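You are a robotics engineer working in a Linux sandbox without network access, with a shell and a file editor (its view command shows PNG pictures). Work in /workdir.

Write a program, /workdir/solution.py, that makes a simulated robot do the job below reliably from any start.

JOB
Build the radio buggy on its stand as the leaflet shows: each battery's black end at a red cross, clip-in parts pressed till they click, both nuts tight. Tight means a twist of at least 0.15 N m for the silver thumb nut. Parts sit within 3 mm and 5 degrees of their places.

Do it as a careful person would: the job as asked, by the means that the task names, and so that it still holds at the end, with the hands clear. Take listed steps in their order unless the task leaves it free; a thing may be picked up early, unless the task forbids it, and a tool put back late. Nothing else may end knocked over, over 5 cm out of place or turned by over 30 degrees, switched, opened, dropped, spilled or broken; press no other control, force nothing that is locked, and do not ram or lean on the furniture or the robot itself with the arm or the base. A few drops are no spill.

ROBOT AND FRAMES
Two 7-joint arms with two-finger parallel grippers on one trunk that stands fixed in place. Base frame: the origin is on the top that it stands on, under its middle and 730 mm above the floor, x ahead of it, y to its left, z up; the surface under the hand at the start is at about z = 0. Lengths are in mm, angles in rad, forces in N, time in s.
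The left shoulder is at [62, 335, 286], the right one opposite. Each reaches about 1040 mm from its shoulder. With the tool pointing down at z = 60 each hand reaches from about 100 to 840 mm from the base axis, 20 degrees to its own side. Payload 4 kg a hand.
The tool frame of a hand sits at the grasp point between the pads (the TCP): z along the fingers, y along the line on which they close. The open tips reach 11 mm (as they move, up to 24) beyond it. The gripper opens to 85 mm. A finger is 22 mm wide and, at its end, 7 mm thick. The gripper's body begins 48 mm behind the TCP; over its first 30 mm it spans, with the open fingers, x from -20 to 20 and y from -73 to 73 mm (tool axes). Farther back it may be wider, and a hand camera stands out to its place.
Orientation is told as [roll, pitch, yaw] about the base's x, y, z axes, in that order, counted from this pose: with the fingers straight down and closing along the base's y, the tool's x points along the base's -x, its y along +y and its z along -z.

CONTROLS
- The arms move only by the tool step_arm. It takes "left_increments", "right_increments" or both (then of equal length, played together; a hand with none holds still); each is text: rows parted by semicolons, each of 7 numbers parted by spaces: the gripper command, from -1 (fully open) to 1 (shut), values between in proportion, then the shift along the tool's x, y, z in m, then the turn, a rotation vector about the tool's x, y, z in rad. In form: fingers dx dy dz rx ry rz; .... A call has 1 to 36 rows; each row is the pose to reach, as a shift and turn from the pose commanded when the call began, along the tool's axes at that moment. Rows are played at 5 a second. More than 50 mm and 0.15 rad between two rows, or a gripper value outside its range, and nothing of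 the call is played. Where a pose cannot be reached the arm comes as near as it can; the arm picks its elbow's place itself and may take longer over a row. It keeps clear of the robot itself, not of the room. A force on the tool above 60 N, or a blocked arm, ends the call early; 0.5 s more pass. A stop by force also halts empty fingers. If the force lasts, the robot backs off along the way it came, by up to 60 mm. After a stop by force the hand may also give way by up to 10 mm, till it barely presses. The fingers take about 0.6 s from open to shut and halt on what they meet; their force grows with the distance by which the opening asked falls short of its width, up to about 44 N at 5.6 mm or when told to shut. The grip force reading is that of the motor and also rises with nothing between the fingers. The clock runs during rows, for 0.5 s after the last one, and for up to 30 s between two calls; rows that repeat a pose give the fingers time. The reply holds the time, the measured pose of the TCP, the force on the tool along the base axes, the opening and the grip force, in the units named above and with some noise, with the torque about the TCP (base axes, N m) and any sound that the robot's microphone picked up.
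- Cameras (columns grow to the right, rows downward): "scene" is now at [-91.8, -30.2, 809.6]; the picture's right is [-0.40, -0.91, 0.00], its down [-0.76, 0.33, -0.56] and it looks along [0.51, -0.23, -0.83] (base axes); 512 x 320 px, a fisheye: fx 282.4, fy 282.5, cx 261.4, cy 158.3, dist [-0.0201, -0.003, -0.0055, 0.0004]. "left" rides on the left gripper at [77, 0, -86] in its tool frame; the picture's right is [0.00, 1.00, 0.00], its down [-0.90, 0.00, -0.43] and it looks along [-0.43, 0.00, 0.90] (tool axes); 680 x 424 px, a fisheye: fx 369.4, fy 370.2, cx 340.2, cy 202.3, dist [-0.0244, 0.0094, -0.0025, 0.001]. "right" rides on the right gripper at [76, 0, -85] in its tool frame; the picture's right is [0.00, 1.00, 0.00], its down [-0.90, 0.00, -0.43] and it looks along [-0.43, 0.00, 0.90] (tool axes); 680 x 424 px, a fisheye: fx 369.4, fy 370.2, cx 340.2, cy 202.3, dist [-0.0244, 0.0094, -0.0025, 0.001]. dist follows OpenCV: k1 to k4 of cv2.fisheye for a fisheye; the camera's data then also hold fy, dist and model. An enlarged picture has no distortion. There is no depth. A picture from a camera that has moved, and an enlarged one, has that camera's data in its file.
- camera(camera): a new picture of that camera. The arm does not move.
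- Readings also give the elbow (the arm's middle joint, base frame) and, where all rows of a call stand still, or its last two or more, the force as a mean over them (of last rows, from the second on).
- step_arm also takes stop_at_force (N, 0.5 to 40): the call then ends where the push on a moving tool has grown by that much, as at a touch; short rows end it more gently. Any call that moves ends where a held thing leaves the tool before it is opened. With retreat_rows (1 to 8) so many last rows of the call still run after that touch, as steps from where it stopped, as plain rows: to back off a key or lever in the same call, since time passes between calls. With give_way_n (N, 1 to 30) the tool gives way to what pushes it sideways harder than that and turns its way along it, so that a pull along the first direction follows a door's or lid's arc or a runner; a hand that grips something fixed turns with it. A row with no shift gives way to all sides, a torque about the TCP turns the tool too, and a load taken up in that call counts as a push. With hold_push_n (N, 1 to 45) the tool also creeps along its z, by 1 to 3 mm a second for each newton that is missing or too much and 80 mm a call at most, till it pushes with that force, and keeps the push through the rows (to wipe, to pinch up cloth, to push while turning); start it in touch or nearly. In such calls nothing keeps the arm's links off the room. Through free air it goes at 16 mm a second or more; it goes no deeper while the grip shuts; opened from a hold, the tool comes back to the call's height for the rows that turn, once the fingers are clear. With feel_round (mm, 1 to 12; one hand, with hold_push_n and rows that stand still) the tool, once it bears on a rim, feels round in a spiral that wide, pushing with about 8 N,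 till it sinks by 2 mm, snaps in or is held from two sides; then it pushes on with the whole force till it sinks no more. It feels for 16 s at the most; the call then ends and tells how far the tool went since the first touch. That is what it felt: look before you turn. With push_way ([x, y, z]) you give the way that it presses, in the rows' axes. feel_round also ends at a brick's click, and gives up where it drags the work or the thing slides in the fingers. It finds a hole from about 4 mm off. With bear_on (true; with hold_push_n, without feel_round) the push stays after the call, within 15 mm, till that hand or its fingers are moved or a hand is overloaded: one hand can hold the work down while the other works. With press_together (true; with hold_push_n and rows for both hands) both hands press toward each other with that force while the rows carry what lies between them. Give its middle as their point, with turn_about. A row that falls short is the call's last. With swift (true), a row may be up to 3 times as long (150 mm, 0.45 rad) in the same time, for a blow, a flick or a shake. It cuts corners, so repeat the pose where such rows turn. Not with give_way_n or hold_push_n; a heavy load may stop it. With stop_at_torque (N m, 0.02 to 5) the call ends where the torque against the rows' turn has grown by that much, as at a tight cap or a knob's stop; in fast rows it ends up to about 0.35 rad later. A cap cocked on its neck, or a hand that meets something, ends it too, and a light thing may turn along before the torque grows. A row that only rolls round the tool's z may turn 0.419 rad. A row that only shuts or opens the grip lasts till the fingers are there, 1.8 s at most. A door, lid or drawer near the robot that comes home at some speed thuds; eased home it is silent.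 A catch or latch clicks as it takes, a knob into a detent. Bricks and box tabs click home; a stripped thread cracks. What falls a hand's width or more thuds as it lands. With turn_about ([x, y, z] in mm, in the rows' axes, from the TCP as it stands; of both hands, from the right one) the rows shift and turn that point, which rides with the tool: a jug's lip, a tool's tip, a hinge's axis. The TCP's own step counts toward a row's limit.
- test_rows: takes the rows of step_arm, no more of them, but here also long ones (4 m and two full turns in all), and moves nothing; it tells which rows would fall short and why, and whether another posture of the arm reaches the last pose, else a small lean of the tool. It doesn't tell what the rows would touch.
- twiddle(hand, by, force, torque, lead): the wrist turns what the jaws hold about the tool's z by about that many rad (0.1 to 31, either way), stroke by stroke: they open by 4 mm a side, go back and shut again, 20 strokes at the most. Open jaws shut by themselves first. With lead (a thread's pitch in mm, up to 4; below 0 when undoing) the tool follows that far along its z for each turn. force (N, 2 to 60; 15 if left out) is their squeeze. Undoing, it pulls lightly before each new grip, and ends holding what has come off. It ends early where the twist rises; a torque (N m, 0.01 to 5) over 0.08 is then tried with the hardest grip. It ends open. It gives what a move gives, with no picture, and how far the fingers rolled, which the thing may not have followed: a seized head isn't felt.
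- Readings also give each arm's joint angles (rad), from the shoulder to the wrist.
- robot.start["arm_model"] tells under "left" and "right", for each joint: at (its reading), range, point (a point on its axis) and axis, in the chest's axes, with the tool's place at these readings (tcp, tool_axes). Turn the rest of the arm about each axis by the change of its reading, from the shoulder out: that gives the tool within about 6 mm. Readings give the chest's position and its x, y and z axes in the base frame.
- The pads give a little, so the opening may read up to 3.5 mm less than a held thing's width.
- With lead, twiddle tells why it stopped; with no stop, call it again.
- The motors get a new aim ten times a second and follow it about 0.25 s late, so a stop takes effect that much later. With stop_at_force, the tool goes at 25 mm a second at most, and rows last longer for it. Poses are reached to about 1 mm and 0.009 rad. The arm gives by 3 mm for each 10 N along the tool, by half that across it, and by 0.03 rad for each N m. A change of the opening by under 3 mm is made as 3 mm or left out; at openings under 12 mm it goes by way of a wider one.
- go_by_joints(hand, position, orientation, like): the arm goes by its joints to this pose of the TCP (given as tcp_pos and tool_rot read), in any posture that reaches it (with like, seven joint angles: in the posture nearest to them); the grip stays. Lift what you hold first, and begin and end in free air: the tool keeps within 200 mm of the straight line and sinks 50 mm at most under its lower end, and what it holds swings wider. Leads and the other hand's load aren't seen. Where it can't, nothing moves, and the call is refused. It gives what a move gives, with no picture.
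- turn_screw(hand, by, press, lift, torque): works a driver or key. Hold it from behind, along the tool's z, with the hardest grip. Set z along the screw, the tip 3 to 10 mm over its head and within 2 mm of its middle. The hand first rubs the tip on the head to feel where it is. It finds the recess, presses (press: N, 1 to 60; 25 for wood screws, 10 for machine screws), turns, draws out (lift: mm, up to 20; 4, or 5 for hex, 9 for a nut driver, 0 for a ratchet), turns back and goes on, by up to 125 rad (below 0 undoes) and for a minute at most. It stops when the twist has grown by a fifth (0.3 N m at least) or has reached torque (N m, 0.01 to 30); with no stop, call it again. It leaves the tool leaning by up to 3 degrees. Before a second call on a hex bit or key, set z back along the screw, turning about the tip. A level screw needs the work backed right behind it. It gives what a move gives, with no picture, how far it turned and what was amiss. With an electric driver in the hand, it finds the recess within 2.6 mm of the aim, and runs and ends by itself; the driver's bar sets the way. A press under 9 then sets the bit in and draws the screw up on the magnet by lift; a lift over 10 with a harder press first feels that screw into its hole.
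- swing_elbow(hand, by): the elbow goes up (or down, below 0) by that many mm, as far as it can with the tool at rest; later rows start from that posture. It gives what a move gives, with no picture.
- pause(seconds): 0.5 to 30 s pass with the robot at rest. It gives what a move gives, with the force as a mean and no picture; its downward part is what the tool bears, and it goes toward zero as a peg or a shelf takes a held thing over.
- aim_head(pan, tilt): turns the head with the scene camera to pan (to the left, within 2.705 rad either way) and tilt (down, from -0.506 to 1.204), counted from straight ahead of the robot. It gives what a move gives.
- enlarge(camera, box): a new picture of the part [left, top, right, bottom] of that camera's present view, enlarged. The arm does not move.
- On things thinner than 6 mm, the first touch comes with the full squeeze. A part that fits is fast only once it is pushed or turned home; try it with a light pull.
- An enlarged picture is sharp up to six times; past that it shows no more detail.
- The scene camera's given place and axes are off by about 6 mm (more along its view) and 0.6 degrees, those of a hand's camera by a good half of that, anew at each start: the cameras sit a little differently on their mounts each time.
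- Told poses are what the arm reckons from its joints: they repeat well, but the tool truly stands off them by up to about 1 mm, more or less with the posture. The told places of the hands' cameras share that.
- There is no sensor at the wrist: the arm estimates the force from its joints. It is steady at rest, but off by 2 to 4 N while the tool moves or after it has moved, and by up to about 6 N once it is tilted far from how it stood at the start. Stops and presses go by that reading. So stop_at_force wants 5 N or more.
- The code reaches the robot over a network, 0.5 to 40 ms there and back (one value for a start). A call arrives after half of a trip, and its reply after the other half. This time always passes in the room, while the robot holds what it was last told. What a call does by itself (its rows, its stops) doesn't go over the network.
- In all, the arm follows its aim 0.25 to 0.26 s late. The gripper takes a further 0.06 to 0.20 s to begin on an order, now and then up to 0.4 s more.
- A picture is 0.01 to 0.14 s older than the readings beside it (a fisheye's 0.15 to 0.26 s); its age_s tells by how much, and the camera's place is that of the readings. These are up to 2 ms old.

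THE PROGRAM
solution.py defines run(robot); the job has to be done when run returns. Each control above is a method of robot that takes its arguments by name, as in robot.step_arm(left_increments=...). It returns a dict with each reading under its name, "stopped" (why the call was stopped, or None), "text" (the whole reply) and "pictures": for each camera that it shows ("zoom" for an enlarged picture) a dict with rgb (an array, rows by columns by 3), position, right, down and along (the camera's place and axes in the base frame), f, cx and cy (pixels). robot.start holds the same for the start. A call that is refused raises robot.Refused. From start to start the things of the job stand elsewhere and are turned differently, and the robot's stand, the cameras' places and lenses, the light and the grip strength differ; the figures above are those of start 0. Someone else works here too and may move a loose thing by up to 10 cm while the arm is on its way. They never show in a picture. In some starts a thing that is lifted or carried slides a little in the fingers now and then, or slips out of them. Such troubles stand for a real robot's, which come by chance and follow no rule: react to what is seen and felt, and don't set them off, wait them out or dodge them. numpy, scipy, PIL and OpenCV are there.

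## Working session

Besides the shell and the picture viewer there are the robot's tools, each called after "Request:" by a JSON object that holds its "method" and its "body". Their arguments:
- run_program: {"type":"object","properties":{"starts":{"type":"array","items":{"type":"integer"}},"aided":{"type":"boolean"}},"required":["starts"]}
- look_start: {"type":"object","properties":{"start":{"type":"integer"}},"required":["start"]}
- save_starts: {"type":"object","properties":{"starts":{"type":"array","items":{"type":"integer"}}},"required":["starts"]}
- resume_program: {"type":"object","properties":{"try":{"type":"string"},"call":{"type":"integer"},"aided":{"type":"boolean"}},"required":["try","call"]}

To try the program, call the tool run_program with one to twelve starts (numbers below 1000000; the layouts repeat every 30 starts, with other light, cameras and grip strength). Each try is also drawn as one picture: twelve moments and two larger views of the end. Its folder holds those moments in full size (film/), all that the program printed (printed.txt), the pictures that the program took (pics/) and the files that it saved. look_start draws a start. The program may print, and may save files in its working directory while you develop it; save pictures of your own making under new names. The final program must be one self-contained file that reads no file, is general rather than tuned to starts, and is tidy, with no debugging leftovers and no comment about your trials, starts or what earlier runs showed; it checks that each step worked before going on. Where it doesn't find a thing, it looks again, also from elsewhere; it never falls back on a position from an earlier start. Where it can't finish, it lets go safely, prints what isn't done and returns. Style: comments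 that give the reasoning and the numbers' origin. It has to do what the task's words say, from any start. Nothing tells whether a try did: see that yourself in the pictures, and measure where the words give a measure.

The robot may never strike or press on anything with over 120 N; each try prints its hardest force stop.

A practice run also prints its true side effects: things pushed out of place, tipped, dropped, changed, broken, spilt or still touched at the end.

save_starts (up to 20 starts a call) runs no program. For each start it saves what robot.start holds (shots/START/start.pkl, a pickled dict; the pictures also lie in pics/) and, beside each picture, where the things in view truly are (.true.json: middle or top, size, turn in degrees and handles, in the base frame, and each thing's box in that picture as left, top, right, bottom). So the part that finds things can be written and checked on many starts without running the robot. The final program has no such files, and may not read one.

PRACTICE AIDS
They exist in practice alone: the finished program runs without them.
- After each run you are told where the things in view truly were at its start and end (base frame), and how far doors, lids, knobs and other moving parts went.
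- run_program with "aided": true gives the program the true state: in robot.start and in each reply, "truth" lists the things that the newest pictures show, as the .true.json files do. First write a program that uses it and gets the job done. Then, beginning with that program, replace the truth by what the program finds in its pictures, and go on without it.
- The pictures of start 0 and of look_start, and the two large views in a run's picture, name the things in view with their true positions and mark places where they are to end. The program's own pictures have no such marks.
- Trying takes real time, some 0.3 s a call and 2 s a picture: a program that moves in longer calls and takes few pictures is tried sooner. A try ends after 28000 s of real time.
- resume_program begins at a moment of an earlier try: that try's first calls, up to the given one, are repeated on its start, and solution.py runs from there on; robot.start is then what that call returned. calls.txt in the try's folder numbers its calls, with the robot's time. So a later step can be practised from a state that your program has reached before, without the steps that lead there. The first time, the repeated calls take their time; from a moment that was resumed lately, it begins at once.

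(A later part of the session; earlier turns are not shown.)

```bash
cd /workdir && cat src/e_room.py src/z_main.py
```

```text
# ---------------------------------------------------------------- keeping clear of things

def hand_skin(gap, load):
    """Points all over the hand and its load, in the tool's frame."""
    return np.vstack([gripper(gap).skin(14), *([carry(inv(load[1]), load[0].solid.skin(8))] if load else [])])


class Room:
    """Everything that is known to stand about."""

    def __init__(self, hands):
        self.hands = hands
        self.chassis = None
        self.racks, self.parts = [], []
        # Tall things, of which the whole arm has to keep clear: at first only the head's pole, which leans back.
        pole = [lathe(2, [(0, 54), (30, 54)], 'robot', sides=12), box((-45, 62), (-30, 30), (0, 150), 'robot'),
                prism(1, [(35, 130), (-45, 130), (-215, 640), (-140, 640)], (-28, 28), 'robot')]
        self.furniture = [Thing(Solid(pole), np.eye(4))]
        foot = Solid([lathe(2, [(0, 50), (240, 50)], 'robot', sides=12), lathe(2, [(200, 50), (240, 70), (340, 70)], 'robot', sides=12)])
        self.feet = [Thing(foot, shift(*hand.chain.shoulder[:2], 0)) for hand in hands]
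        self.table = None       # its near right and far left corners
        self.misses = []        # poses of the tool in which a grip has failed

    @property
    def things(self):
        """The low things on the table."""
        return [thing for thing in (self.chassis, *self.racks, *self.parts) if thing is not None]

    def level(self, point):
        """About the height of what a part lies on whose middle is over this point: the table, a rack or the buggy."""
        eye = np.array([*point[:2], 1000])
        rays = BALL * (12, 12, 0) - 1000 * Z
        depths = np.min([thing.cast(eye, rays)[0] for thing in (self.chassis, *self.racks)], axis=0)
        return 1000 * (1 - np.median(np.minimum(depths, 1)))

    def skin_near(self, point, but=None):
        """Surface points of the low things that a hand working at this point could touch."""
        near = [carry(thing.pose, thing.solid.skin(2)) for thing in self.things
                if thing is not but and np.linalg.norm(thing.middle - point) < 190 + thing.solid.radius]
        points = np.vstack([np.empty((0, 3)), *near])
        return points[np.linalg.norm(points - point, axis=1) < 220].astype(np.float32)

    def screens(self, eye):
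        """What may stand between an eye and the table: the furniture and the robot."""
        things = [*self.furniture, *self.feet]
        for hand in self.hands:
            own = np.linalg.norm(carry(hand.pose, hand.camera[:3, 3]) - eye) < 20
            balls = hand.balls(hand.joints)[1][0][:, None] + ARM_RADII[:, None, None] * BALL
            links = [(np.vstack([balls[a], balls[b]]), 'robot') for a, b in ((0, 7), (8, 14), (14, 16))]
            things += [Thing((jaws if own else gripper)(round(hand.gap)), hand.pose), Thing(Solid(links), np.eye(4))]
        return things

    def spare(self, hand, joints, gap, load=None, low=True, floor=0):
        """For each posture, how far arm, hand and load stay from all else; with low false, only from tall things.

        load: a part and the tool's pose in that part's frame. floor: a height that counts as the table's.
        """
        tools, balls = hand.balls(joints)
        skin = hand_skin(gap, load) @ tools[:, :3, :3].transpose(0, 2, 1) + tools[:, None, :3, 3]
        least = np.minimum(skin[..., 2].min(1) - floor if low else np.inf, (balls[..., 2] - ARM_RADII).min(1))
        small = [thing for thing in self.things if not load or thing is not load[0]] if low else []
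        lowest, highest = skin.min((0, 1)), skin.max((0, 1))
        for thing in (*self.furniture, *self.feet, *small):
            corners = thing.outline(60)
            if (corners.min(0) < highest).all() and (corners.max(0) > lowest).all():
                least = np.minimum(least, thing.clearance(skin.reshape(-1, 3)).reshape(len(tools), -1).min(1))
        for thing in (*self.furniture, self.feet[1 - self.hands.index(hand)]):
            least = np.minimum(least, (thing.clearance(balls.reshape(-1, 3), 120).reshape(len(tools), -1) - ARM_RADII).min(1))
        # The other arm counts as balls too, with two more for its hand.
        other = self.hands[1 - self.hands.index(hand)]
        (tool,), (its_balls,) = other.balls(other.resting)
        its_balls = np.vstack([its_balls, carry(tool, [(0, 0, -50), (30, 0, -115)])])
        its_radii = np.r_[ARM_RADII, 85, 80]
        for points, radii in ((balls, ARM_RADII), (skin[:, ::4], 8)):
            gaps = (cdist(points.reshape(-1, 3), its_balls) - its_radii).min(1).reshape(len(tools), -1) - radii
            least = np.minimum(least, gaps.min(1))
        return least

    def posture(self, hand, poses, gap, load=None, low=False, margin=12, like=None, care=1.0):
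        """Joint angles for the first of some nearby poses, all of which can be reached; and a cost for awkwardness."""
        found = []
        for swivel, flipped in itertools.product((0, 0.35, -0.35, 0.7, -0.7), (False, True)):
            joints = list(itertools.takewhile(lambda q: q is not None, (hand.chain.posture(p, swivel, flipped, care) for p in poses)))
            if len(joints) == len(poses) and np.ptp(joints, axis=0).max() < 0.9:
                cost = 0.7 * abs(swivel) + 0.5 * max(0, abs(joints[0][4]) - 1.3) + 2 * max(0, 0.45 - abs(joints[0][5]))
                found.append((cost + (0 if like is None else np.abs(joints[0] - like).max()), np.array(joints)))
        best = None, np.inf
        for cost, joints in sorted(found, key=lambda item: item[0]):
            if cost < best[1]:
                spare = self.spare(hand, joints, gap, load, low).min()
                cost += max(0, 25 - spare) / 15
                if spare > margin and cost < best[1]:
                    best = joints[0], cost
        return best

    def route(self, hand, goal, load=None):
        """Postures to pass on the way to the goal, as low as is clear: a part that slips then has not far to fall."""
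        start, gap = hand.joints, round(hand.gap)
        # Where either end is itself in a tight spot, the way need only be no tighter.
        margin = min(11, self.spare(hand, np.array([start, goal]), gap, load).min() - 1.5)
        # It does not sag below both ends, nor needlessly below 50 mm: a part may lie where none was seen.
        first, last, middle = hand.chain.forward([start, goal, (start + goal) / 2])[0]
        floor = np.clip(min(carry(end, hand_skin(gap, load))[:, 2].min() for end in (first, last)) - 20, 0, 50)
        known = {}

        def clear(a, b):
            key = a.tobytes(), b.tobytes()
            if key not in known:
                count = 2 + int(np.abs(b - a) @ (60, 60, 40, 50, 25, 30, 12))      # steps of 12 mm or less
                known[key] = all(self.spare(hand, chunk, gap, load, floor=floor).min() >= margin
                                 for chunk in np.array_split(np.linspace(a, b, count), 1 + count // 20))
            return known[key]

        def reach(like, pose, move):
            return self.posture(hand, [shift(move) @ pose], gap, load, low=True, margin=margin, like=like, care=0.3)[0]

        def ways():
            yield [goal]
            middle[:3, 3] = (first[:3, 3] + last[:3, 3]) / 2
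            top = max(first[2, 3], last[2, 3])
            for rise in (0, 25, 55, 95, 150, 220):
                up, over, down = (reach(like, pose, Z * (top + rise - pose[2, 3]))
                                  for like, pose in ((start, first), ((start + goal) / 2, middle), (goal, last)))
                yield from ([up, goal], [down, goal], [up, down, goal], [up, over, down, goal])
            ends = (start, first), (goal, last)
            # Walls and the leaflet are got round by way of the open middle of the table.
            for height, (x, y) in itertools.product((150, 280), itertools.product((330, 230, 420), (0, 200, -200))):
                up, down = (reach(like, pose, Z * max(0, height - 60 - pose[2, 3])) for like, pose in ends)
                a, b = (reach(like, pose, (x, y, height) - pose[:3, 3]) for like, pose in ends)
                yield from ([a, b, goal], [up, a, b, down, goal], [up, a, b, goal], [a, b, down, goal])
            yield grown()

        def grown():
            """Two trees of clear moves that grow from both ends, towards random postures, until they meet."""
            dice, trees = np.random.default_rng(0), ([[start]], [[goal]])
            for k in range(1500):
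                aim = np.clip(start + dice.random() * (goal - start) + dice.normal(0, 0.6, 7), *(0.93 * hand.chain.limit.T))
                tips = []
                for tree in trees[::1 if k % 2 else -1]:
                    path = min(tree, key=lambda path: np.linalg.norm(path[-1] - aim))
                    far = np.linalg.norm(aim - path[-1])
                    step = aim if tips and clear(path[-1], aim) else path[-1] + (aim - path[-1]) * min(1, 0.35 / far)
                    if not clear(path[-1], step):
                        break
                    tree.append(path + [step])
                    if step is aim:
                        return straightened(trees[0][-1] + trees[1][-1][-2::-1])
                    aim = step
                    tips.append(step)
            return [None]

        def straightened(path):
            furthest = next(k for k in range(len(path) - 1, 0, -1) if k == 1 or clear(path[0], path[k]))
            return [path[furthest]] + (straightened(path[furthest:]) if furthest < len(path) - 1 else [])

        for way in ways():
            if all(q is not None for q in way) and all(clear(a, b) for a, b in zip([start, *way], way)):
                return way
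        raise Trouble(f'the {hand.name} arm has no clear way')

    def travel(self, hand, goal, load=None):
        for joints in self.route(hand, goal, load):
            if np.abs(joints - hand.joints).max() > 0.02:
                hand.go(joints)

    def parking(self, hand):
        """A posture out of the other arm's way: drawn in, on its own side, and as far out as the walls allow."""
        side = np.sign(hand.chain.shoulder[1])
        for y in (480, 420, 360, 300, 260):
            pose = shift(340, side * y, 270) @ turn(Z * side * 2.4) @ TOOL_DOWN
            joints = hand.chain.posture(pose)
            if self.spare(hand, joints, FULL_GAP).min() > 25:
                break
        return joints

    def make_way(self, hand):
        """Parks the other arm."""
        other = self.hands[1 - self.hands.index(hand)]
        if np.abs(other.joints - other.resting).max() > 0.1:
            self.travel(other, other.resting)


# ---------------------------------------------------------------- choosing a grip

BACK_OFF = 55       # the hand stops this far before a part to look at it
LET_GO = 4          # how much the jaws open to let go; they do not make changes under 3 mm
STEEPEST = 1.15     # leaning further than this, the wrist's housings come down on the table


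def lean(pose):
    return np.arccos(np.clip(-pose[2, 2], -1, 1))


@functools.cache
def grips(kind):
    """Ways to hold a kind of part: the hold, the tool's pose with the tips at the patch's near edge, and the patch seen from there."""
    out = []
    for hold in kind.holds:
        patch, closing = hold.patch(kind.solid), np.eye(3)[hold.axis]
        ahead = -Z if hold.axis != 2 else -X
        spins = kind.round_about is not None and abs(kind.round_about @ closing) > 0.9
        for roll, sign in itertools.product(STEPS[:1] if spins else STEPS, BOTH):
            along = turn(closing * roll)[:3, :3] @ ahead
            pose = frame(np.cross(sign * closing, along), sign * closing, along, patch.mean(0))
            pose = pose @ shift(Z * (carry(inv(pose), patch)[:, 2].min() - 0.5 - tip_reach(hold.width)))
            out.append((hold, pose, carry(inv(pose), patch)[:, ::2] - (0, tip_reach(hold.width))))
    return out


def free_depth(tool, points, gaps, margin, table=True):
    """How far the hand can come forward from this pose without touching the points or the table."""
    local, least = carry(inv(tool), points).astype(np.float32), np.inf
    for gap in gaps:
        solid = gripper(min(FULL_GAP, gap))
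        least = min(least, solid.advance(local, margin))
        if table:
            least = min(least, (carry(tool, solid.corners)[:, 2].min() - 1.5) / -tool[2, 2])
    return least


class Plan:
    """Which hand takes a part how, and the pose in which it lets go of it."""

    def __init__(self, cost, part, hand, hold, grip, start, goal, opening):
        self.cost, self.part, self.hand, self.hold, self.opening = cost, part, hand, hold, opening
        self.grip, self.start, self.goal = grip, start, goal     # the tool in the part's frame; the part's two poses


def plan_move(room, part, starts, goals, hands, now=None):
    """The best plan that takes the part, without a change of grip, from one of the starts to one of the goals; or None.

    now: the joint angles of a hand that already stands before the part and had better stay there.
    """
    kind, ways = part.kind, grips(part.kind)
    ends = [pose @ twin for pose in (*starts, *goals) for twin in kind.twins]
    first_goal = len(starts) * len(kind.twins)

    @functools.cache
    def skin(point):
        return room.skin_near(np.array(point), but=part)

    @functools.cache
    def own_depth(g, side):
        hold, pose, patch = ways[g]
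        under = patch[np.abs(patch[:, 0] - side) < 10.5, 1]
        free = free_depth(pose @ shift(side * X), kind.solid.skin(2), (hold.width + 1.5, hold.width + 14), 0.4, table=False)
        return min(free, under.max() + 1.5, under.min() + 26)

    @functools.cache
    def depth_at(g, side, k, opening):
        hold, pose, _ = ways[g]
        points = skin(tuple(carry(ends[k], kind.solid.middle).round(-1)))
        # A part is found to a millimetre, but is put down more exactly.
        return free_depth(ends[k] @ pose @ shift(side * X), points, (hold.gap, hold.width + opening), 1.5 if k < first_goal else 0.8)

    def covered(g, side, depth):
        hold, _, patch = ways[g]
        return ((np.abs(patch[:, 0] - side) < 10.5) & (patch[:, 1] < depth)).sum() / hold.enough

    @functools.cache
    def arm_at(hand, g, side, k):
        hold, pose, _ = ways[g]
        tool = ends[k] @ pose @ shift(side, 0, own_depth(g, side) if covered(g, side, np.inf) else 0)
        poses = [tool @ shift(-BACK_OFF * Z), tool, shift(40 * Z) @ tool]
        return room.posture(hand, poses, min(FULL_GAP, round(hold.width) + 14))

    # Upright hands and grips near the part's middle come first: they are the surest.
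    options = []
    for g, (hold, pose, patch) in enumerate(ways):
        upright = [(k, lean(end @ pose)) for k, end in enumerate(ends) if lean(end @ pose) < STEEPEST]
        pairs = [(a, b, 0.8 * first ** 2 + 1.6 * second ** 2)
                 for (a, first), (b, second) in itertools.product(upright, upright) if a < first_goal <= b]
        centre = carry(inv(pose), kind.solid.middle)[0]
        for side in range(2 * int(patch[:, 0].min() / 2) - 8, int(patch[:, 0].max()) + 9, 2) if pairs else ():
            if covered(g, side, np.inf) > 0.55 and abs(side - centre) < 45:
                options += [(cost + abs(side - centre) / 30, g, side, a, b) for a, b, cost in pairs]
    best = None
    for base, g, side, a, b in sorted(options):
        if best and base >= best.cost - 0.25:
            break
        hold, pose, _ = ways[g]
        depth = own_depth(g, side)
        if covered(g, side, depth) < 0.55 or covered(g, side, min(depth, depth_at(g, side, b, LET_GO))) < 0.55:
            continue
        for opening, crowded in ((14, 0), (7, 0.5)):
            deepest = min(depth, depth_at(g, side, b, LET_GO), depth_at(g, side, a, opening))
            share = covered(g, side, deepest)
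            cost = base + crowded + 4 * max(0, 1 - share)
            if share < 0.55 or (best and cost >= best.cost):
                continue
            if covered(g, side, deepest - 1.5) > 1.1:
                deepest -= 1.5
            for hand in hands:
                (taking, first), (leaving, second) = (arm_at(hand, g, 8 * round(side / 8), k) for k in (a, b))
                if taking is None or leaving is None:
                    continue
                total = cost + first + second + 0.04 * np.abs(leaving - taking).max()
                tool = ends[a] @ pose @ shift(side, 0, deepest)
                total += sum(1.5 for miss in room.misses if np.all(np.less(apart(tool, miss), (15, 0.35))))
                if now is not None:
                    total += 0.3 * np.abs(taking - now).max()
                if not best or total < best.cost:
                    best = Plan(total, part, hand, hold, pose @ shift(side, 0, deepest), ends[a], ends[b], opening)
    return best


def free_spots(room, part):
    """Places on the open table where the part can be put down for a new grip, the handiest first."""
    middle = room.chassis.middle
    spots = np.array(list(itertools.product(range(180, 481, 20), middle[1] + np.arange(-340, 341, 20), [5])))
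    others = [thing for thing in (*room.things, *room.furniture) if thing is not part]
    spare = np.min([thing.clearance(spots) for thing in others], axis=0) - part.solid.radius
    cost = np.linalg.norm(spots - middle, axis=1) / 150 + np.abs(spots[:, 1]) / 400 - np.minimum(spare, 70) / 30
    chosen = []
    for k in np.argsort(cost):
        if spare[k] > 20 and all(np.linalg.norm(spots[k, :2] - spot[:2]) > 110 for spot in chosen):
            chosen.append(spots[k] * (1, 1, 0))
    return chosen[:4]


def plan_stopover(room, part, goal):
    """The first move for a part that no single grip brings to its goal: onto the open table, turned more handily."""
    kind, hands, fallback = part.kind, room.hands, None
    down = -part.pose[2, :3]
    # Where it lies has been found wanting.
    spots = [spot for spot in free_spots(room, part) if np.linalg.norm(spot - part.middle) > 60]
    for spot, rest in itertools.product(spots, kind.rests):
        stops = [shift(spot) @ turn(Z * yaw) @ rest for yaw in STEPS]
        there = plan_move(room, part, [part.pose], stops, hands)
        if there is None:
            continue
        # If two moves will not do either, laying it on another face at least leads on.
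        if fallback is None and all(down @ (twin[:3, :3].T @ -rest[2, :3]) < 0.9 for twin in kind.twins):
            fallback = there
        for _ in range(4):
            onward = plan_move(room, part, stops, [goal], hands)
            if onward is None:
                break
            there = plan_move(room, part, [part.pose], [onward.start], hands)
            if there is not None:
                return there
            stops = [stop for stop in stops if all(apart(stop @ twin, onward.start)[1] > 0.3 for twin in kind.twins)]
    return fallback


def run(robot):
    builder = Builder(robot)
    try:
        builder.prepare()
        while builder.steps:
            builder.do_next()
    except (Trouble, Missing, robot.Refused) as trouble:
        print(f'Stopped: {trouble}. Not fitted: {", ".join(kind.name for kind in builder.wanted)}.')
    else:
        print('The buggy is built.')
    try:
        builder.recover()
        builder.lookout.park()
    except (Trouble, robot.Refused) as trouble:
        print(f'The arms could not be parked: {trouble}.')
```

```bash
cd /workdir && cat src/f_find.py src/g_work.py
```

```text
# ---------------------------------------------------------------- finding things

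def tones(log):
    """Brightness and two measures of hue, from log colours."""
    return np.stack([log.mean(-1), log[..., 0] - log[..., 1], log[..., 1] - log[..., 2]], -1)


TONES = tones(LOG_COLOURS).astype(np.float32)
TABLE, MAT = PAINTS.index('table'), PAINTS.index('mat')

# Gloss and shade change the strength of a hue far more than its kind; neutral paints take on some of the table's.
HUES = unit(TONES[:, 1:] + 0.15 * TONES[TABLE, 1:]).astype(np.float32)
SPREADS = (np.array([0.08, 0.04]) + np.linalg.norm(TONES[:, 1:], axis=1)[:, None] * (0.24, 0.06)).astype(np.float32)
SPREADS[[TABLE, MAT]] = 0.075, 0.05


def likeness(tone, paint):
    """From 0 to 1, how much each tone looks like the paint (one for all, or one each)."""
    bright, a, b = np.moveaxis(tone - TONES[paint], -1, 0)
    (c, s), (along, across) = HUES[paint].T, SPREADS[paint].T
    hue = ((a * c + b * s) / along) ** 2 + ((a * s - b * c) / across) ** 2
    # Shadows darken more than highlights brighten, and brightness alone rules nothing out.
    shade = (bright / np.where((paint == TABLE) & (bright > 0), 0.45, 0.65)) ** 2
    return np.exp(-0.5 * (hue + np.minimum(shade, 5))).astype(np.float32)


def odds(likely, unlikely):
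    """From -1 to 1, how much better one likeness is than another."""
    return np.log((likely + 0.05) / (unlikely + 0.05)) / 3


class TopView:
    """Pictures from one place, laid out in square cells on the table's plane."""

    def __init__(self, views, low, high, step):
        self.views, self.eye, self.low, self.step = views, views[0].pose[:3, 3], np.array(low[:2], float), step
        self.points = np.stack(np.meshgrid(*(np.arange(a, b, step) for a, b in zip(low[:2], high)), [0], indexing='ij'), -1)[:, :, 0]
        rgb, inside = np.ones(self.points.shape, np.float32), np.zeros(self.points.shape[:2])
        for view in views:
            pixels = view.pixels(self.points)
            depth = np.minimum(pixels, view.size - 1 - pixels).min(-1)
            better = depth > inside
            rgb[better], inside[better] = np.exp(sample(view.log, pixels)[better]) - 6, depth[better]
        self.seen = inside > 0
        # The table is the white card: the commonest colour that is yellowish under any of the room's lights.
        tone = tones(np.log(rgb[self.seen] + 6))
        wooden = rgb[self.seen][(tone[:, 2] > 0.12) & (np.abs(tone[:, 1] - 0.08) < 0.18)]
        if len(wooden) > 0.2 * len(tone):
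            grey = wooden.mean(1, keepdims=True)
            views[0].mount.gains = COLOURS['table'] / np.median(wooden / grey, axis=0) / np.percentile(grey, 60)
        self.tone = tones(np.log(rgb * views[0].mount.gains + 6)).astype(np.float32)
        self.likeness = functools.cache(lambda paint: likeness(self.tone, paint))
        # A green mat covers one end of the table. It differs from the green clamp by its size.
        span = (int(90 / step),) * 2
        mat = cv2.dilate((cv2.blur(self.likeness(MAT) * self.seen, span) > 0.25).astype(np.uint8), np.ones(span))
        self.bare = np.maximum(self.likeness(TABLE), mat * self.likeness(MAT))
        self.ground = self.bare.copy()

    def mask(self, room):
        """Leaves out what robot and furniture hide and what is off the table, with a few millimetres to spare."""
        coarse, screens = self.points[2::5, 2::5], room.screens(self.eye)
        hidden = np.any([thing.cast(self.eye, coarse.reshape(-1, 3) - self.eye)[0] < 1 for thing in screens], axis=0)
        hidden = cv2.dilate(hidden.reshape(coarse.shape[:2]).astype(np.uint8), np.ones((3, 3)))
        self.seen &= cv2.resize(hidden, self.seen.shape[::-1]) == 0
        for view in self.views:
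            view.cover = screens
        if room.table is not None:
            self.seen &= ((self.points[..., :2] > room.table[0] + 6) & (self.points[..., :2] < room.table[1] - 6)).all(-1)

    def cells(self, points):
        """The cells in line with the points and the eye."""
        spread = self.eye[2] / np.maximum(self.eye[2] - points[..., 2:], 0.2 * self.eye[2])
        return np.round((self.eye[:2] + (points[..., :2] - self.eye[:2]) * spread - self.low) / self.step).astype(int)

    def lifted(self, point, z):
        """The point of the same line of sight at another height."""
        return self.eye + (point - self.eye) * (self.eye[2] - z) / (self.eye[2] - point[2])

    def stencil(self, thing):
        """The thing drawn in cells: its first cell, and from there on its paint in each, or -1."""
        spacing = round(0.6 * self.step, 1)
        points = carry(thing.pose, thing.solid.skin(spacing))
        order = np.argsort(points[:, 2])        # along a line of sight, the highest point is the nearest
        cells = self.cells(points[order])
        first = cells.min(0)
        paints = np.full(cells.max(0) - first + 1, -1, np.int8)
        paints[tuple((cells - first).T)] = thing.solid.skin_paints(spacing)[order]
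        return first, paints

    def covered(self, thing):
        """The seen cells that the thing covers, its paint in each, and what share of it they are."""
        first, paints = self.stencil(thing)
        cells = np.argwhere(paints >= 0) + first
        paints = paints[paints >= 0]
        shown = self.shows_cells(cells)
        return tuple(cells[shown].T), paints[shown], shown.mean()

    def shows_cells(self, cells):
        within = ((cells >= 0) & (cells < self.seen.shape)).all(-1)
        return within & self.seen[tuple((cells * within[..., None]).T)]

    def explain(self, thing):
        """Makes a known thing part of the background, so that nothing else is seen in it."""
        rays = self.points[::2, ::2] - self.eye
        near = np.linalg.norm(np.cross(unit(rays), thing.middle - self.eye), axis=2) < thing.solid.radius
        if near.any():
            reach, paints = thing.cast(self.eye, rays[near])
            for paint in np.unique(paints[reach < np.inf]):
                area = np.zeros(self.seen.shape, np.uint8)
                area[::2, ::2][near] = (paints == paint) & (reach < np.inf)
                area = cv2.dilate(area, np.ones((5, 5))) > 0
                self.ground[area] = np.maximum(self.ground[area], self.likeness(paint)[area])

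    def judge(self, thing):
        cells, paints, share = self.covered(thing)
        score = odds(likeness(self.tone[cells], paints), self.ground[cells]).sum()
        clear = odds(0.6, likeness(TONES[paints], TABLE)).clip(0).sum()
        first, paints = self.stencil(thing)
        area = np.pad(paints >= 0, 4).astype(np.uint8)
        ring = np.argwhere(cv2.dilate(area, np.ones((7, 7))) > cv2.dilate(area, np.ones((3, 3)))) + first - 4
        strange = self.ground[tuple(ring[self.shows_cells(ring)].T)] < 0.08
        return (score - 0.5 * strange.sum()) * self.step ** 2, score / (clear + 1), share, strange.sum() / (len(strange) + 1)

    def evidence(self, paint, first, shape):
        """For a block of cells, how much each speaks for the paint; nothing where it is not seen."""
        out = np.zeros(shape, np.float32)
        low, high = np.clip([first, first + shape], 0, self.seen.shape)
        block = np.s_[low[0]:high[0], low[1]:high[1]]
        if (high > low).all():
            a, b = low - first, high - first
            out[a[0]:b[0], a[1]:b[1]] = odds(self.likeness(paint)[block], self.ground[block]) * self.seen[block]
        return out

    def spots(self, solid, least):
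        """The middles of unexplained patches in the solid's colours, of at least this area, the largest first."""
        whole = np.zeros(2, int), self.seen.shape
        best = np.max([self.evidence(paint, *whole) for paint in set(solid.paints)], axis=0)
        reach = int(0.8 * solid.radius / self.step)
        area = cv2.boxFilter(cv2.medianBlur(best.clip(0), 3), -1, (2 * reach + 1,) * 2, normalize=False, borderType=cv2.BORDER_CONSTANT)
        area = cv2.GaussianBlur(area, (0, 0), reach / 3) * self.step ** 2
        peaks = (area >= cv2.dilate(area, np.ones((reach + 1,) * 2))) & (area > least)
        return self.points[peaks][np.argsort(-area[peaks])][:10]

    def slid(self, solid, pose, reach):
        """The best place for the solid within reach of the pose, at that height and turn; with its score."""
        first, paints = self.stencil(Thing(solid, pose))
        border = int(reach / self.step) + 1
        scores = sum(cv2.matchTemplate(self.evidence(paint, first - border, np.add(paints.shape, 2 * border)),
                                       (paints == paint).astype(np.float32), cv2.TM_CCORR) for paint in np.unique(paints[paints >= 0]))
        move = (np.array(np.unravel_index(scores.argmax(), scores.shape)) - border) * self.step
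        return scores.max(), shift(*move * (1 - carry(pose, solid.middle)[2] / self.eye[2]), 0) @ pose

    def match(self, solid, lyings, spot, level=0, keep=1):
        """The likeliest few distinct poses for the solid near the spot, lying on a surface of this height."""
        found = []
        for lying in lyings:
            middle = carry(lying, solid.middle)
            at = self.lifted(spot, level + middle[2]) - middle
            found.append(self.slid(solid, shift(at) @ lying, 0.6 * solid.radius + 6))
        found.sort(key=lambda item: -item[0])
        chosen = []
        for score, pose in found:
            if len(chosen) < keep and score > 0.7 * found[0][0] and all(apart(pose, other)[1] > 0.6 for other in chosen):
                middle = shift(carry(pose, solid.middle))
                turns = (middle @ turn(Z * yaw) @ inv(middle) @ pose for yaw in (0, -0.05, 0.05, -0.1, 0.1))
                chosen.append(max((self.slid(solid, near, 4 * self.step) for near in turns), key=lambda item: item[0])[1])
        return chosen

    def fixture(self, solid, yaws, height=0, spots=None):
        """The best match for a large thing that stands upright, or None."""
        lyings = [shift(height * Z) @ turn(Z * yaw) for yaw in yaws]
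        spots = self.spots(solid, 1500)[:4] if spots is None else spots
        found = [Thing(solid, pose) for spot in spots for pose in self.match(solid, lyings, spot, keep=2)]
        found = [thing for thing in found if self.judge(thing)[1] > 0.3]

        def merit(thing):
            support = fit(self.views, thing, [], (5, 5, 0.05, 0.0005, 0.0005, 0.03), (2 * self.step + 2, 2.5, 1.2))
            score, _, _, strange = self.judge(thing)
            return score * ((support + 0.3) * (1 - strange)) ** 2

        return max(found, key=merit, default=None)


def find_room(room, views):
    """Finds table, walls, leaflet, chassis and racks in the head's pictures."""
    del room.furniture[1:]
    room.table = None
    top = TopView(views, (-300, -900), (900, 900), 3)
    top.mask(room)
    bare = top.points[cv2.morphologyEx((top.bare * top.seen > 0.5).astype(np.uint8), cv2.MORPH_OPEN, np.ones((9, 9))) > 0, :2]
    room.table = bare.min(0), bare.max(0)
    # The leaflet faces the robot. Its pictures must not be taken for things, so it comes first; and its
    # printed lines would mislead a fit by edges, so it goes by colour alone.
    coarse = TopView(views, *room.table, 6)
    coarse.mask(room)
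    lyings = [turn(Z * yaw) for yaw in np.arange(-0.8, 0.81, 0.2)]
    found = [Thing(LEAFLET, pose) for spot in coarse.spots(LEAFLET, 1500)[:4] for pose in coarse.match(LEAFLET, lyings, spot)]
    room.furniture += sorted(found, key=lambda thing: coarse.judge(thing)[0] * coarse.judge(thing)[1] ** 2)[-1:]
    top.mask(room)
    found = []
    for solid, height in ((CHASSIS, DECK), (BATTERY_RACK, 0), (AERIAL_RACK, 0)):
        found.append(top.fixture(solid, STEPS, height))
        if found[-1] is not None:
            top.explain(found[-1])
    room.chassis, room.racks = found[0], list(filter(None, found[1:]))
    # The table stands in a corner. From 780 mm along the back wall, a window sill juts 65 mm out of it.
    back, left = room.table[1]
    room.furniture += [Thing(Solid([box(*spans, 'robot')]), np.eye(4)) for spans in (
        ((-400, 1000), (left, left + 300), (0, 1200)), ((back, back + 300), (-1200, 1200), (0, 1200)),
        ((back - 65, back + 300), (-1200, left - 780), (165, 275)))]


def top_view(room, view, point, reach):
    """A hand's picture of the table within reach of the point."""
    top = TopView([view], point - reach, point + reach, round(max(0.8, reach / 170), 1))
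    top.mask(room)
    return top


def lying_doubt(part, shift_, turn_):
    """How a part that lies on a level surface may be off."""
    spins = part.kind.round_about is not None and abs(part.pose[2, :3] @ part.kind.round_about) > 0.9
    return shift_, shift_, 0.3, 0.004, 0.004, 0.001 if spins else turn_


def find_parts(top, room, wanted, guesses):
    """Parts of the wanted kinds in the view. The clearest match is taken first, and nothing else is seen in its place."""
    wanted, matches, found = list(wanted), [], []
    for kind in dict.fromkeys(wanted):
        for spot in top.spots(kind.solid, 60):
            level = room.level(top.lifted(spot, 20))
            matches += [Part(kind, pose) for pose in top.match(kind.solid, kind.lyings, spot, level, keep=4)]
    matches = [part for part in matches if top.judge(part)[1] > 0.15] + list(guesses)
    for part in matches:
        part.support = fit(top.views, part, room.things, lying_doubt(part, 2, 0.05), (3, 1.5, 0.8))
    while True:
        judged = [(*top.judge(part), part) for part in matches if part.kind in wanted]
        if DBG: print(*['%s s%.0f q%.2f v%.2f r%.2f E%.2f %s' % (p.kind.name, a, b, c, d, p.support, p.middle.round()) for a, b, c, d, p in judged], '', sep='\n')
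        judged = [(max(score, 50) * part.support ** 3 * (1.3 if part.lies_as_usual else 1), part)
                  for score, quality, share, strange, part in judged
                  if (quality > 0.2 and score > 100 or part in guesses) and (share > 0.6 or score > 2500) and strange < 0.45
                  and part.support > part.kind.least_support]
        if not judged:
            return found
        best = max(judged, key=lambda item: item[0])[1]
        best.info = *top.judge(best), best.support
        matches = [part for _, part in judged if not part.overlaps(best)]
        wanted.remove(best.kind)
        top.explain(best)
        found.append(best)


def examine(room, top, wanted, guesses=()):
    """Brings the room's list of loose parts up to date with the view; returns those found in it."""
    guesses = [*guesses, *(Part(AERIAL, rack.pose @ shift(12 * Z)) for rack in room.racks if rack.solid is AERIAL_RACK)]
    # A part that is only half in sight keeps the pose that it has; the others have to be found anew.
    guesses += [part for part in room.parts if top.covered(part)[2] > 0.75]
    room.parts = [part for part in room.parts if part not in guesses]
    for thing in room.things:
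        top.explain(thing)
    found = find_parts(top, room, wanted, [part for part in guesses if not any(part.overlaps(other) for other in room.parts)])
    room.parts = [part for part in room.parts if not any(part.overlaps(other) for other in found)] + found
    return found


def settle(part, views, others):
    """Fits a part that may be leaning on something, by two views and from many first guesses."""
    dice, centred = np.random.default_rng(0), shift(part.solid.middle)
    level, sight = part.pose, unit(part.middle - views[0].pose[:3, 3])
    part.support = fit(views, part, others, lying_doubt(part, 2, 0.05))
    to_beat = part.support + 0.04
    for k in range(24):
        if part.support > 0.88:
            break
        twist = np.r_[-sight * dice.normal(3, 6), dice.normal(0, (0.2, 0.2, 0.05))] * (k > 0)
        tried = Thing(part.solid, nudged(level @ centred, twist) @ inv(centred))
        support = fit(views, tried, others, (6, 6, 8, 0.15, 0.15, 0.1), (6, 3, 1.5, 0.7))
        if support > to_beat and carry(tried.pose, part.solid.corners)[:, 2].min() > -2:
            part.pose, part.support, to_beat = tried.pose, support, support


# ---------------------------------------------------------------- looking about

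class Lookout:
    """Uses the cameras to keep the room's picture of things true."""

    def __init__(self, session, room):
        self.session, self.room = session, room

    def park(self):
        for hand in self.room.hands:
            joints = self.room.parking(hand)
            self.room.travel(hand, joints)
            hand.resting = joints

    def get_bearings(self):
        """Finds the room's fixed things with the head, and then more exactly with the hands."""
        room, mount = self.room, Mount()
        # The first look is only good for getting the arms out of the way; later ones are spares.
        for k, pan in enumerate((0, 0, -0.4, 0.4)):
            self.session.call('aim_head', pan=pan, tilt=1.1)
            find_room(room, [self.session.enlarge('scene', (u, v, u + 190, v + 190), mount) for u in (0, 161, 322) for v in (0, 130)])
            note('room', room.table, *[(t.pose[:3, 3], np.degrees(rotvec(t.pose)[2]).round()) for t in (*room.things, *room.furniture[1:-3])])
            if k and room.chassis is not None and len(room.racks) == 2:
                break
            self.park()
        if room.chassis is None:
            raise Trouble('the chassis is not in sight')
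        rough = room.chassis.pose
        for hand in room.hands:
            self.calibrate(hand)
        # The head's camera is off by much the same for all that it saw.
        error = (room.chassis.pose - rough)[:3, 3] * (1, 1, 0)
        room.table = tuple(corner + error[:2] for corner in room.table)
        for thing in (*room.racks, *room.furniture[1:]):
            thing.pose = shift(error) @ thing.pose
        for rack in room.racks:
            top = self.look_down(rack.middle, rack.solid.radius + 40)
            yaw = np.arctan2(rack.pose[1, 0], rack.pose[0, 0])
            rack.pose = (top.fixture(rack.solid, (yaw, yaw + np.pi), spots=[top.lifted(rack.middle, 0)]) or rack).pose
            note('rack', rack.pose[:3, 3], np.degrees(rotvec(rack.pose)[2]), view=top.views[0], things=[rack])

    def calibrate(self, hand):
        """Finds how the hand's camera truly sits, and the chassis with it, by looking at that from several sides."""
        room, chassis, shots = self.room, self.room.chassis, []
        room.make_way(hand)
        side = np.sign(hand.chain.shoulder[1])
        for bearing, tilt, distance in ((0, 0.45, 230), (-1.5, 0.6, 200), (-3.0, 0.45, 170), (-2.3, 0.2, 240), (1.2, 0.45, 200),
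                                        (-0.8, 0.5, 180), (2.3, 0.45, 220)):
            pose = hand.pose_to_see(chassis.pose[:3, 3], side * bearing, tilt, distance)
            joints, _ = room.posture(hand, [pose], FULL_GAP, low=True, like=hand.joints)
            if joints is None or len(shots) == 4:
                continue
            room.travel(hand, joints)
            view = hand.look(chassis.outline())
            # The head's view may be 15 mm off, too far for edges to be matched; the colours bring it nearer.
            top = top_view(room, view, chassis.middle, 260)
            lying = shift(-chassis.pose[:3, 3] * (1, 1, 0)) @ chassis.pose
            seen = Thing(CHASSIS, (*top.match(CHASSIS, [lying], top.lifted(chassis.middle, 0)), chassis.pose)[0])
            support = fit([view], seen, [], (8, 8, 8, 0.02, 0.02, 0.03), (10, 5, 2.5, 1.2, 0.6))
            note('calibrate', hand.name, support, seen.pose[:3, 3], view=view, things=[seen])
            if support > 0.55:
                shots.append((view.told, inv(view.pose) @ seen.pose))
                hand.mount.offset, chassis.pose = solve_mount(shots, chassis.pose)
        note('mount', len(shots), hand.mount.offset[:3, 3], np.degrees(rotvec(hand.mount.offset)), chassis.pose[:3, 3], np.degrees(rotvec(chassis.pose)))
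        if len(shots) < 3:
            raise Trouble('the chassis cannot be made out')

    def aim(self, point, sights, distance):
        """Brings a hand's camera to one of the sights (bearing, tilt, cost) that is easily reached and unblocked; returns the hand."""
        room, found = self.room, []
        options = [(cost + 0.4 * np.linalg.norm(hand.chain.shoulder - point) / 200, k, hand, bearing, tilt)
                   for k, (hand, (bearing, tilt, cost)) in enumerate(itertools.product(room.hands, sights))]
        for cost, k, hand, bearing, tilt in sorted(options):
            if found and cost > min(found)[0]:
                break
            pose = hand.pose_to_see(point, bearing, tilt, distance, above=0.17)
            eye = carry(pose, hand.camera[:3, 3])
            rays = point + 25 * BALL * (1, 1, 0) - eye
            blocked = np.any([thing.cast(eye, rays)[0] < 0.9 for thing in (*room.furniture, *room.feet)], axis=0).mean()
            joints, awkward = room.posture(hand, [pose], FULL_GAP, low=True, margin=20)
            if joints is not None and blocked < 0.5:
                found.append((cost + 4 * blocked + awkward + 0.2 * np.abs(joints - hand.joints).max(), k, hand, joints))
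        if not found:
            raise Trouble('no camera can get a look at the place')
        _, _, hand, joints = min(found)
        room.make_way(hand)
        room.travel(hand, joints)
        if hand.asked_gap < FULL_GAP:
            hand.set_gap(FULL_GAP)
        return hand

    def look_down(self, point, reach, slant=0):
        """A top view of all within reach of the point, from as nearly overhead as can be, or else with this slant."""
        sights = [(bearing, tilt, 3 * abs(tilt - slant)) for bearing in STEPS[::2] for tilt in (0, 0.25, 0.5, 0.75)]
        hand = self.aim(point, sights, 330)
        top = top_view(self.room, hand.look(point + reach * BALL * (1, 1, 0)), point, reach + 15)
        return top

    def search(self, needed, wanted, around, slant=0):
        """Looks over the table, outwards from a point, until the needed kinds are all there. Wanted ones are noted on the way."""
        room = self.room
        (near, right), (far, left) = room.table
        unseen = np.array(list(itertools.product(np.arange(near + 40, far - 40, 30), np.arange(right + 40, left - 40, 30), [0])))
        unseen = unseen[np.min([thing.clearance(unseen + 10 * Z) for thing in (*room.furniture, *room.feet)], axis=0) > 30]
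        needed = [kind.family for kind in needed]
        while len(unseen) and any(needed.count(kind) > sum(part.kind.family is kind for part in room.parts) for kind in needed):
            worth = np.exp(-np.linalg.norm(unseen - around, axis=1) / 250)
            point = unseen[np.argmax((cdist(unseen, unseen) < 140) @ worth)]
            unseen = unseen[np.linalg.norm(unseen - point, axis=1) > 70]
            try:
                top = self.look_down(point, 200, slant)
            except Trouble as e:
                note('no look', point, e)
                continue
            found = examine(room, top, wanted)
            # Near the picture's rim a part may be cut off, so that does not count as seen.
            inner = int(22 / top.step)
            top.seen = cv2.erode(top.seen.astype(np.uint8), np.ones((2 * inner + 1,) * 2), borderValue=0) > 0
            unseen = unseen[~top.shows_cells(top.cells(unseen))]
            note('search', point, len(unseen), *found, view=top.views[0], things=found, top=(point, 215))

    def inspect(self, seen, kind, wanted, guesses=()):
        """Looks closely at where a part was seen; returns the nearest part of this kind as it lies now, or None."""
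        room, point = self.room, seen.middle
        room.parts = [other for other in room.parts if other is not seen]
        top = self.look_down(point, seen.solid.radius + 60)
        found = examine(room, top, wanted, [seen, *guesses])
        note('inspect', kind.name, *found, view=top.views[0], things=found, top=(point, seen.solid.radius + 75))
        part = min((other for other in found if other.kind is kind), key=lambda other: np.linalg.norm(other.middle - point), default=None)
        if part is None:
            return None
        others = [thing for thing in room.things if thing is not part]
        skin = carry(part.pose, part.solid.skin(4))
        if part.support < 0.7 or min(thing.clearance(skin).min() for thing in others) < 3:
            # One view does not tell how high it is or how it leans. The second is best taken from the open side.
            sights = []
            for bearing in STEPS[::2]:
                line = np.array([0.68 * np.cos(bearing), 0.68 * np.sin(bearing), -0.73])
                eye = part.middle - 230 * line
                hidden = np.any([thing.cast(eye, skin - eye)[0] < 0.97 for thing in others], axis=0).mean()
                sights += [(bearing, tilt, 4 * hidden + 3 * (0.75 - tilt) + 3 * line @ unit(part.middle - top.eye)) for tilt in (0.75, 0.5)]
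            view = self.aim(part.middle, sights, 230).look(part.outline(15))
            before = part.pose, part.support
            settle(part, [top.views[0], view], others)
            note('settle', before[1], part.support, part.middle, np.degrees(rotvec(part.pose @ inv(before[0]))), view=view, things=[part])
        return part
```

```bash
cd /workdir && cat tools/dev.py; cat /tmp/sub.py; ls tools; df -h /workdir | tail -1; du -sh runs
```

```text
import faulthandler, resource; faulthandler.enable(open('fault.txt', 'w'))
import json, pickle, base64, zlib, time, traceback
np.set_printoptions(suppress=True, precision=2, linewidth=200)
KINDS_BY_NAME = {k.name: k for k in (MOTOR, REAR_AXLE, FRONT_AXLE, COVER, CLAMP, BATTERY, BUMPER, RECEIVER, BODY, NUT, WING, AERIAL)}
class DEV: cpu = 0; took = 0; calls = 0; notes = 0; clock = 0; robot = None; quiet = False
def keep(name, view, hand=None, **extra):
    cv2.imwrite(name + '.png', view.rgb[..., ::-1])
    T = view.told
    d = dict(position=T[:3, 3].tolist(), right=T[:3, 0].tolist(), down=T[:3, 1].tolist(), along=T[:3, 2].tolist(), f=view.f,
             cx=view.centre[0] + 0.5, cy=view.centre[1] + 0.5, mount=view.mount.offset.tolist(), **extra)
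    if hand is not None: d.update(arm=hand.name, tool=hand.pose.tolist(), gap=hand.gap)
    json.dump(d, open(name + '.json', 'w'))
def odd(r):
    known = ('time_s', 'left_', 'right_', 'chest', 'head pan', 'left joints allow', 'right joints allow')
    return ' | '.join(l for l in r['text'].split('\n') if l.strip() and not l.startswith(known))
def log(text):
    with open('log.txt', 'a') as f: f.write(text + '\n')
def solid_name(s):
    for k, v in globals().items():
        if v is s: return k
        if isinstance(v, Kind) and v.solid is s: return k + '.solid'
    return [(c.astype('float32'), p) for c, p in s.pieces]
DBG = 0
def note(*items, view=None, things=(), top=None):
    items = ['%s(%d,%d,%d)%.2f' % (i.kind.name.split()[-1 if 'axle' not in i.kind.name else 0], *i.middle, i.support) if isinstance(i, Part) else i for i in items]
    text = ' '.join('%.2f' % i if isinstance(i, (float, np.floating)) else str(i) for i in items)
    if view is not None:
        name = 'n%04d' % DEV.calls
        DEV.notes += 1
        cover = [(t.solid.pieces, t.pose) for t in view.cover]
        pickle.dump(dict(jpg=cv2.imencode(".jpg", view.rgb, [1, 97])[1], told=view.told, f=view.f, centre=view.centre, mount=view.mount.offset, cover=cover,
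                         things=[(solid_name(t.solid), t.pose) for t in things], room=[(solid_name(t.solid), t.pose) for t in DEV.room.things], text=text, top=top, table=DEV.room.table), open(name + '_%d.pkl' % DEV.notes, 'wb'))
    log('%4d %6.1f  %s' % (DEV.calls, DEV.clock, text))
class Counting:
    def __init__(self, robot, start=None): self._r = robot; self.start = start or robot.start; self.Refused = robot.Refused; self.last = robot.start
    def __getattr__(self, name):
        def call(**a):
            spent = min(30, time.process_time() - DEV.cpu)
            try: r = getattr(self._r, name)(**a)
            except self.Refused as e:
                h = a.get('hand', 'left'); log('REFUSED %s %s %s from %s %s' % (name, e, {k: np.round(v, 2) if isinstance(v, list) else str(v)[:80] for k, v in a.items()}, DEV.room.hands[0].session.reading[h + '_tcp_pos'], DEV.room.hands[0].session.reading[h + '_joint angles'])); raise
            DEV.cpu = time.process_time(); DEV.took = r.get('time_s', DEV.clock) - DEV.clock - spent
            DEV.calls += 1; DEV.clock = r.get('time_s', DEV.clock); self.last = r
            if name != 'enlarge' and (odd(r) or r.get('stopped')): log('%4d %6.1f    <%s> %s' % (DEV.calls, DEV.clock, name, odd(r)[:400]))
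            return r
        return call
def checkpoint(b, tag):
    b.session.call('pause', seconds=0.5)
    room = b.room
    state = dict(calls=DEV.calls, tag=tag, start=b.session.robot.start, hands=[(h.mount.offset, h.mount.gains, h.asked_gap, h.resting) for h in b.hands],
                 chassis=room.chassis.pose, racks=[(solid_name(t.solid), t.pose) for t in room.racks], furniture=[(solid_name(t.solid), t.pose) for t in room.furniture[1:]],
                 parts=[(p.kind.name, p.pose) for p in room.parts], table=room.table, left=len(b.steps), last=b.last_seen)
    state['start'] = {k: v for k, v in state['start'].items() if k != 'truth'}
    state['start']['pictures'] = {k: {**v, 'rgb': np.zeros_like(v['rgb'])} for k, v in state['start']['pictures'].items()}
    open('state_%s.pkl' % tag, 'wb').write(zlib.compress(pickle.dumps(state)))
    log('CHECKPOINT %s call %d cpu %.0f mem %d' % (tag, DEV.calls, time.process_time(), resource.getrusage(resource.RUSAGE_SELF).ru_maxrss / 1000))
def unname(s): return eval(s) if isinstance(s, str) else Solid([(np.array(c, float), p) for c, p in s])
def restore(robot, state):
    b = Builder(Counting(robot, state['start'])); b.session.reading = robot.start; DEV.calls = state['calls']; room = DEV.room = b.room
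    for h, (m, gains, g, r) in zip(b.hands, state['hands']): h.mount.offset, h.mount.gains, h.asked_gap, h.resting = m, gains, g, r; h.aim = h.pose
    done = len(b.steps) - state['left']
    room.chassis = Thing(Solid(CHASSIS.pieces + [p for s in b.steps[:done] for p in moved(s.place, s.kind.solid.pieces)]) if done else CHASSIS, state['chassis'])
    del b.steps[:done]
    room.racks = [Thing(unname(s), p) for s, p in state['racks']]
    room.furniture += [Thing(unname(s), p) for s, p in state['furniture']]
    room.parts = [Part(KINDS_BY_NAME[n], p) for n, p in state['parts']]
    room.table, b.last_seen = state['table'], state['last']
    return b
def sub(f,a,b,n=1):
    f='/workdir/'+f if not f.startswith('/') else f
    s=open(f).read(); assert s.count(a)>=1,(f,a); open(f,'w').write(s.replace(a,b) if n==0 else s.replace(a,b,n))
def cut(f,a,b,new):
    f='/workdir/'+f
    s=open(f).read(); i=s.index(a); j=s.index(b,i) if b else len(s); open(f,'w').write(s[:i]+new+s[j:])
ba.py
base.py
colours.py
dev.py
good.py
lg.sh
m2.py
m_ch.py
m_parts.py
main_aided.py
main_dev.py
meas.py
mk.sh
mont.py
o2.py
offline.py
ortho.py
probe.py
shown.py
surv.py
t_find.py
t_head.py
t_plan.py
t_stage.py
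t_view.py
tab.py
truth.py
/dev/vda        252G  3.1G   79G   4% /
1.6G	runs
```

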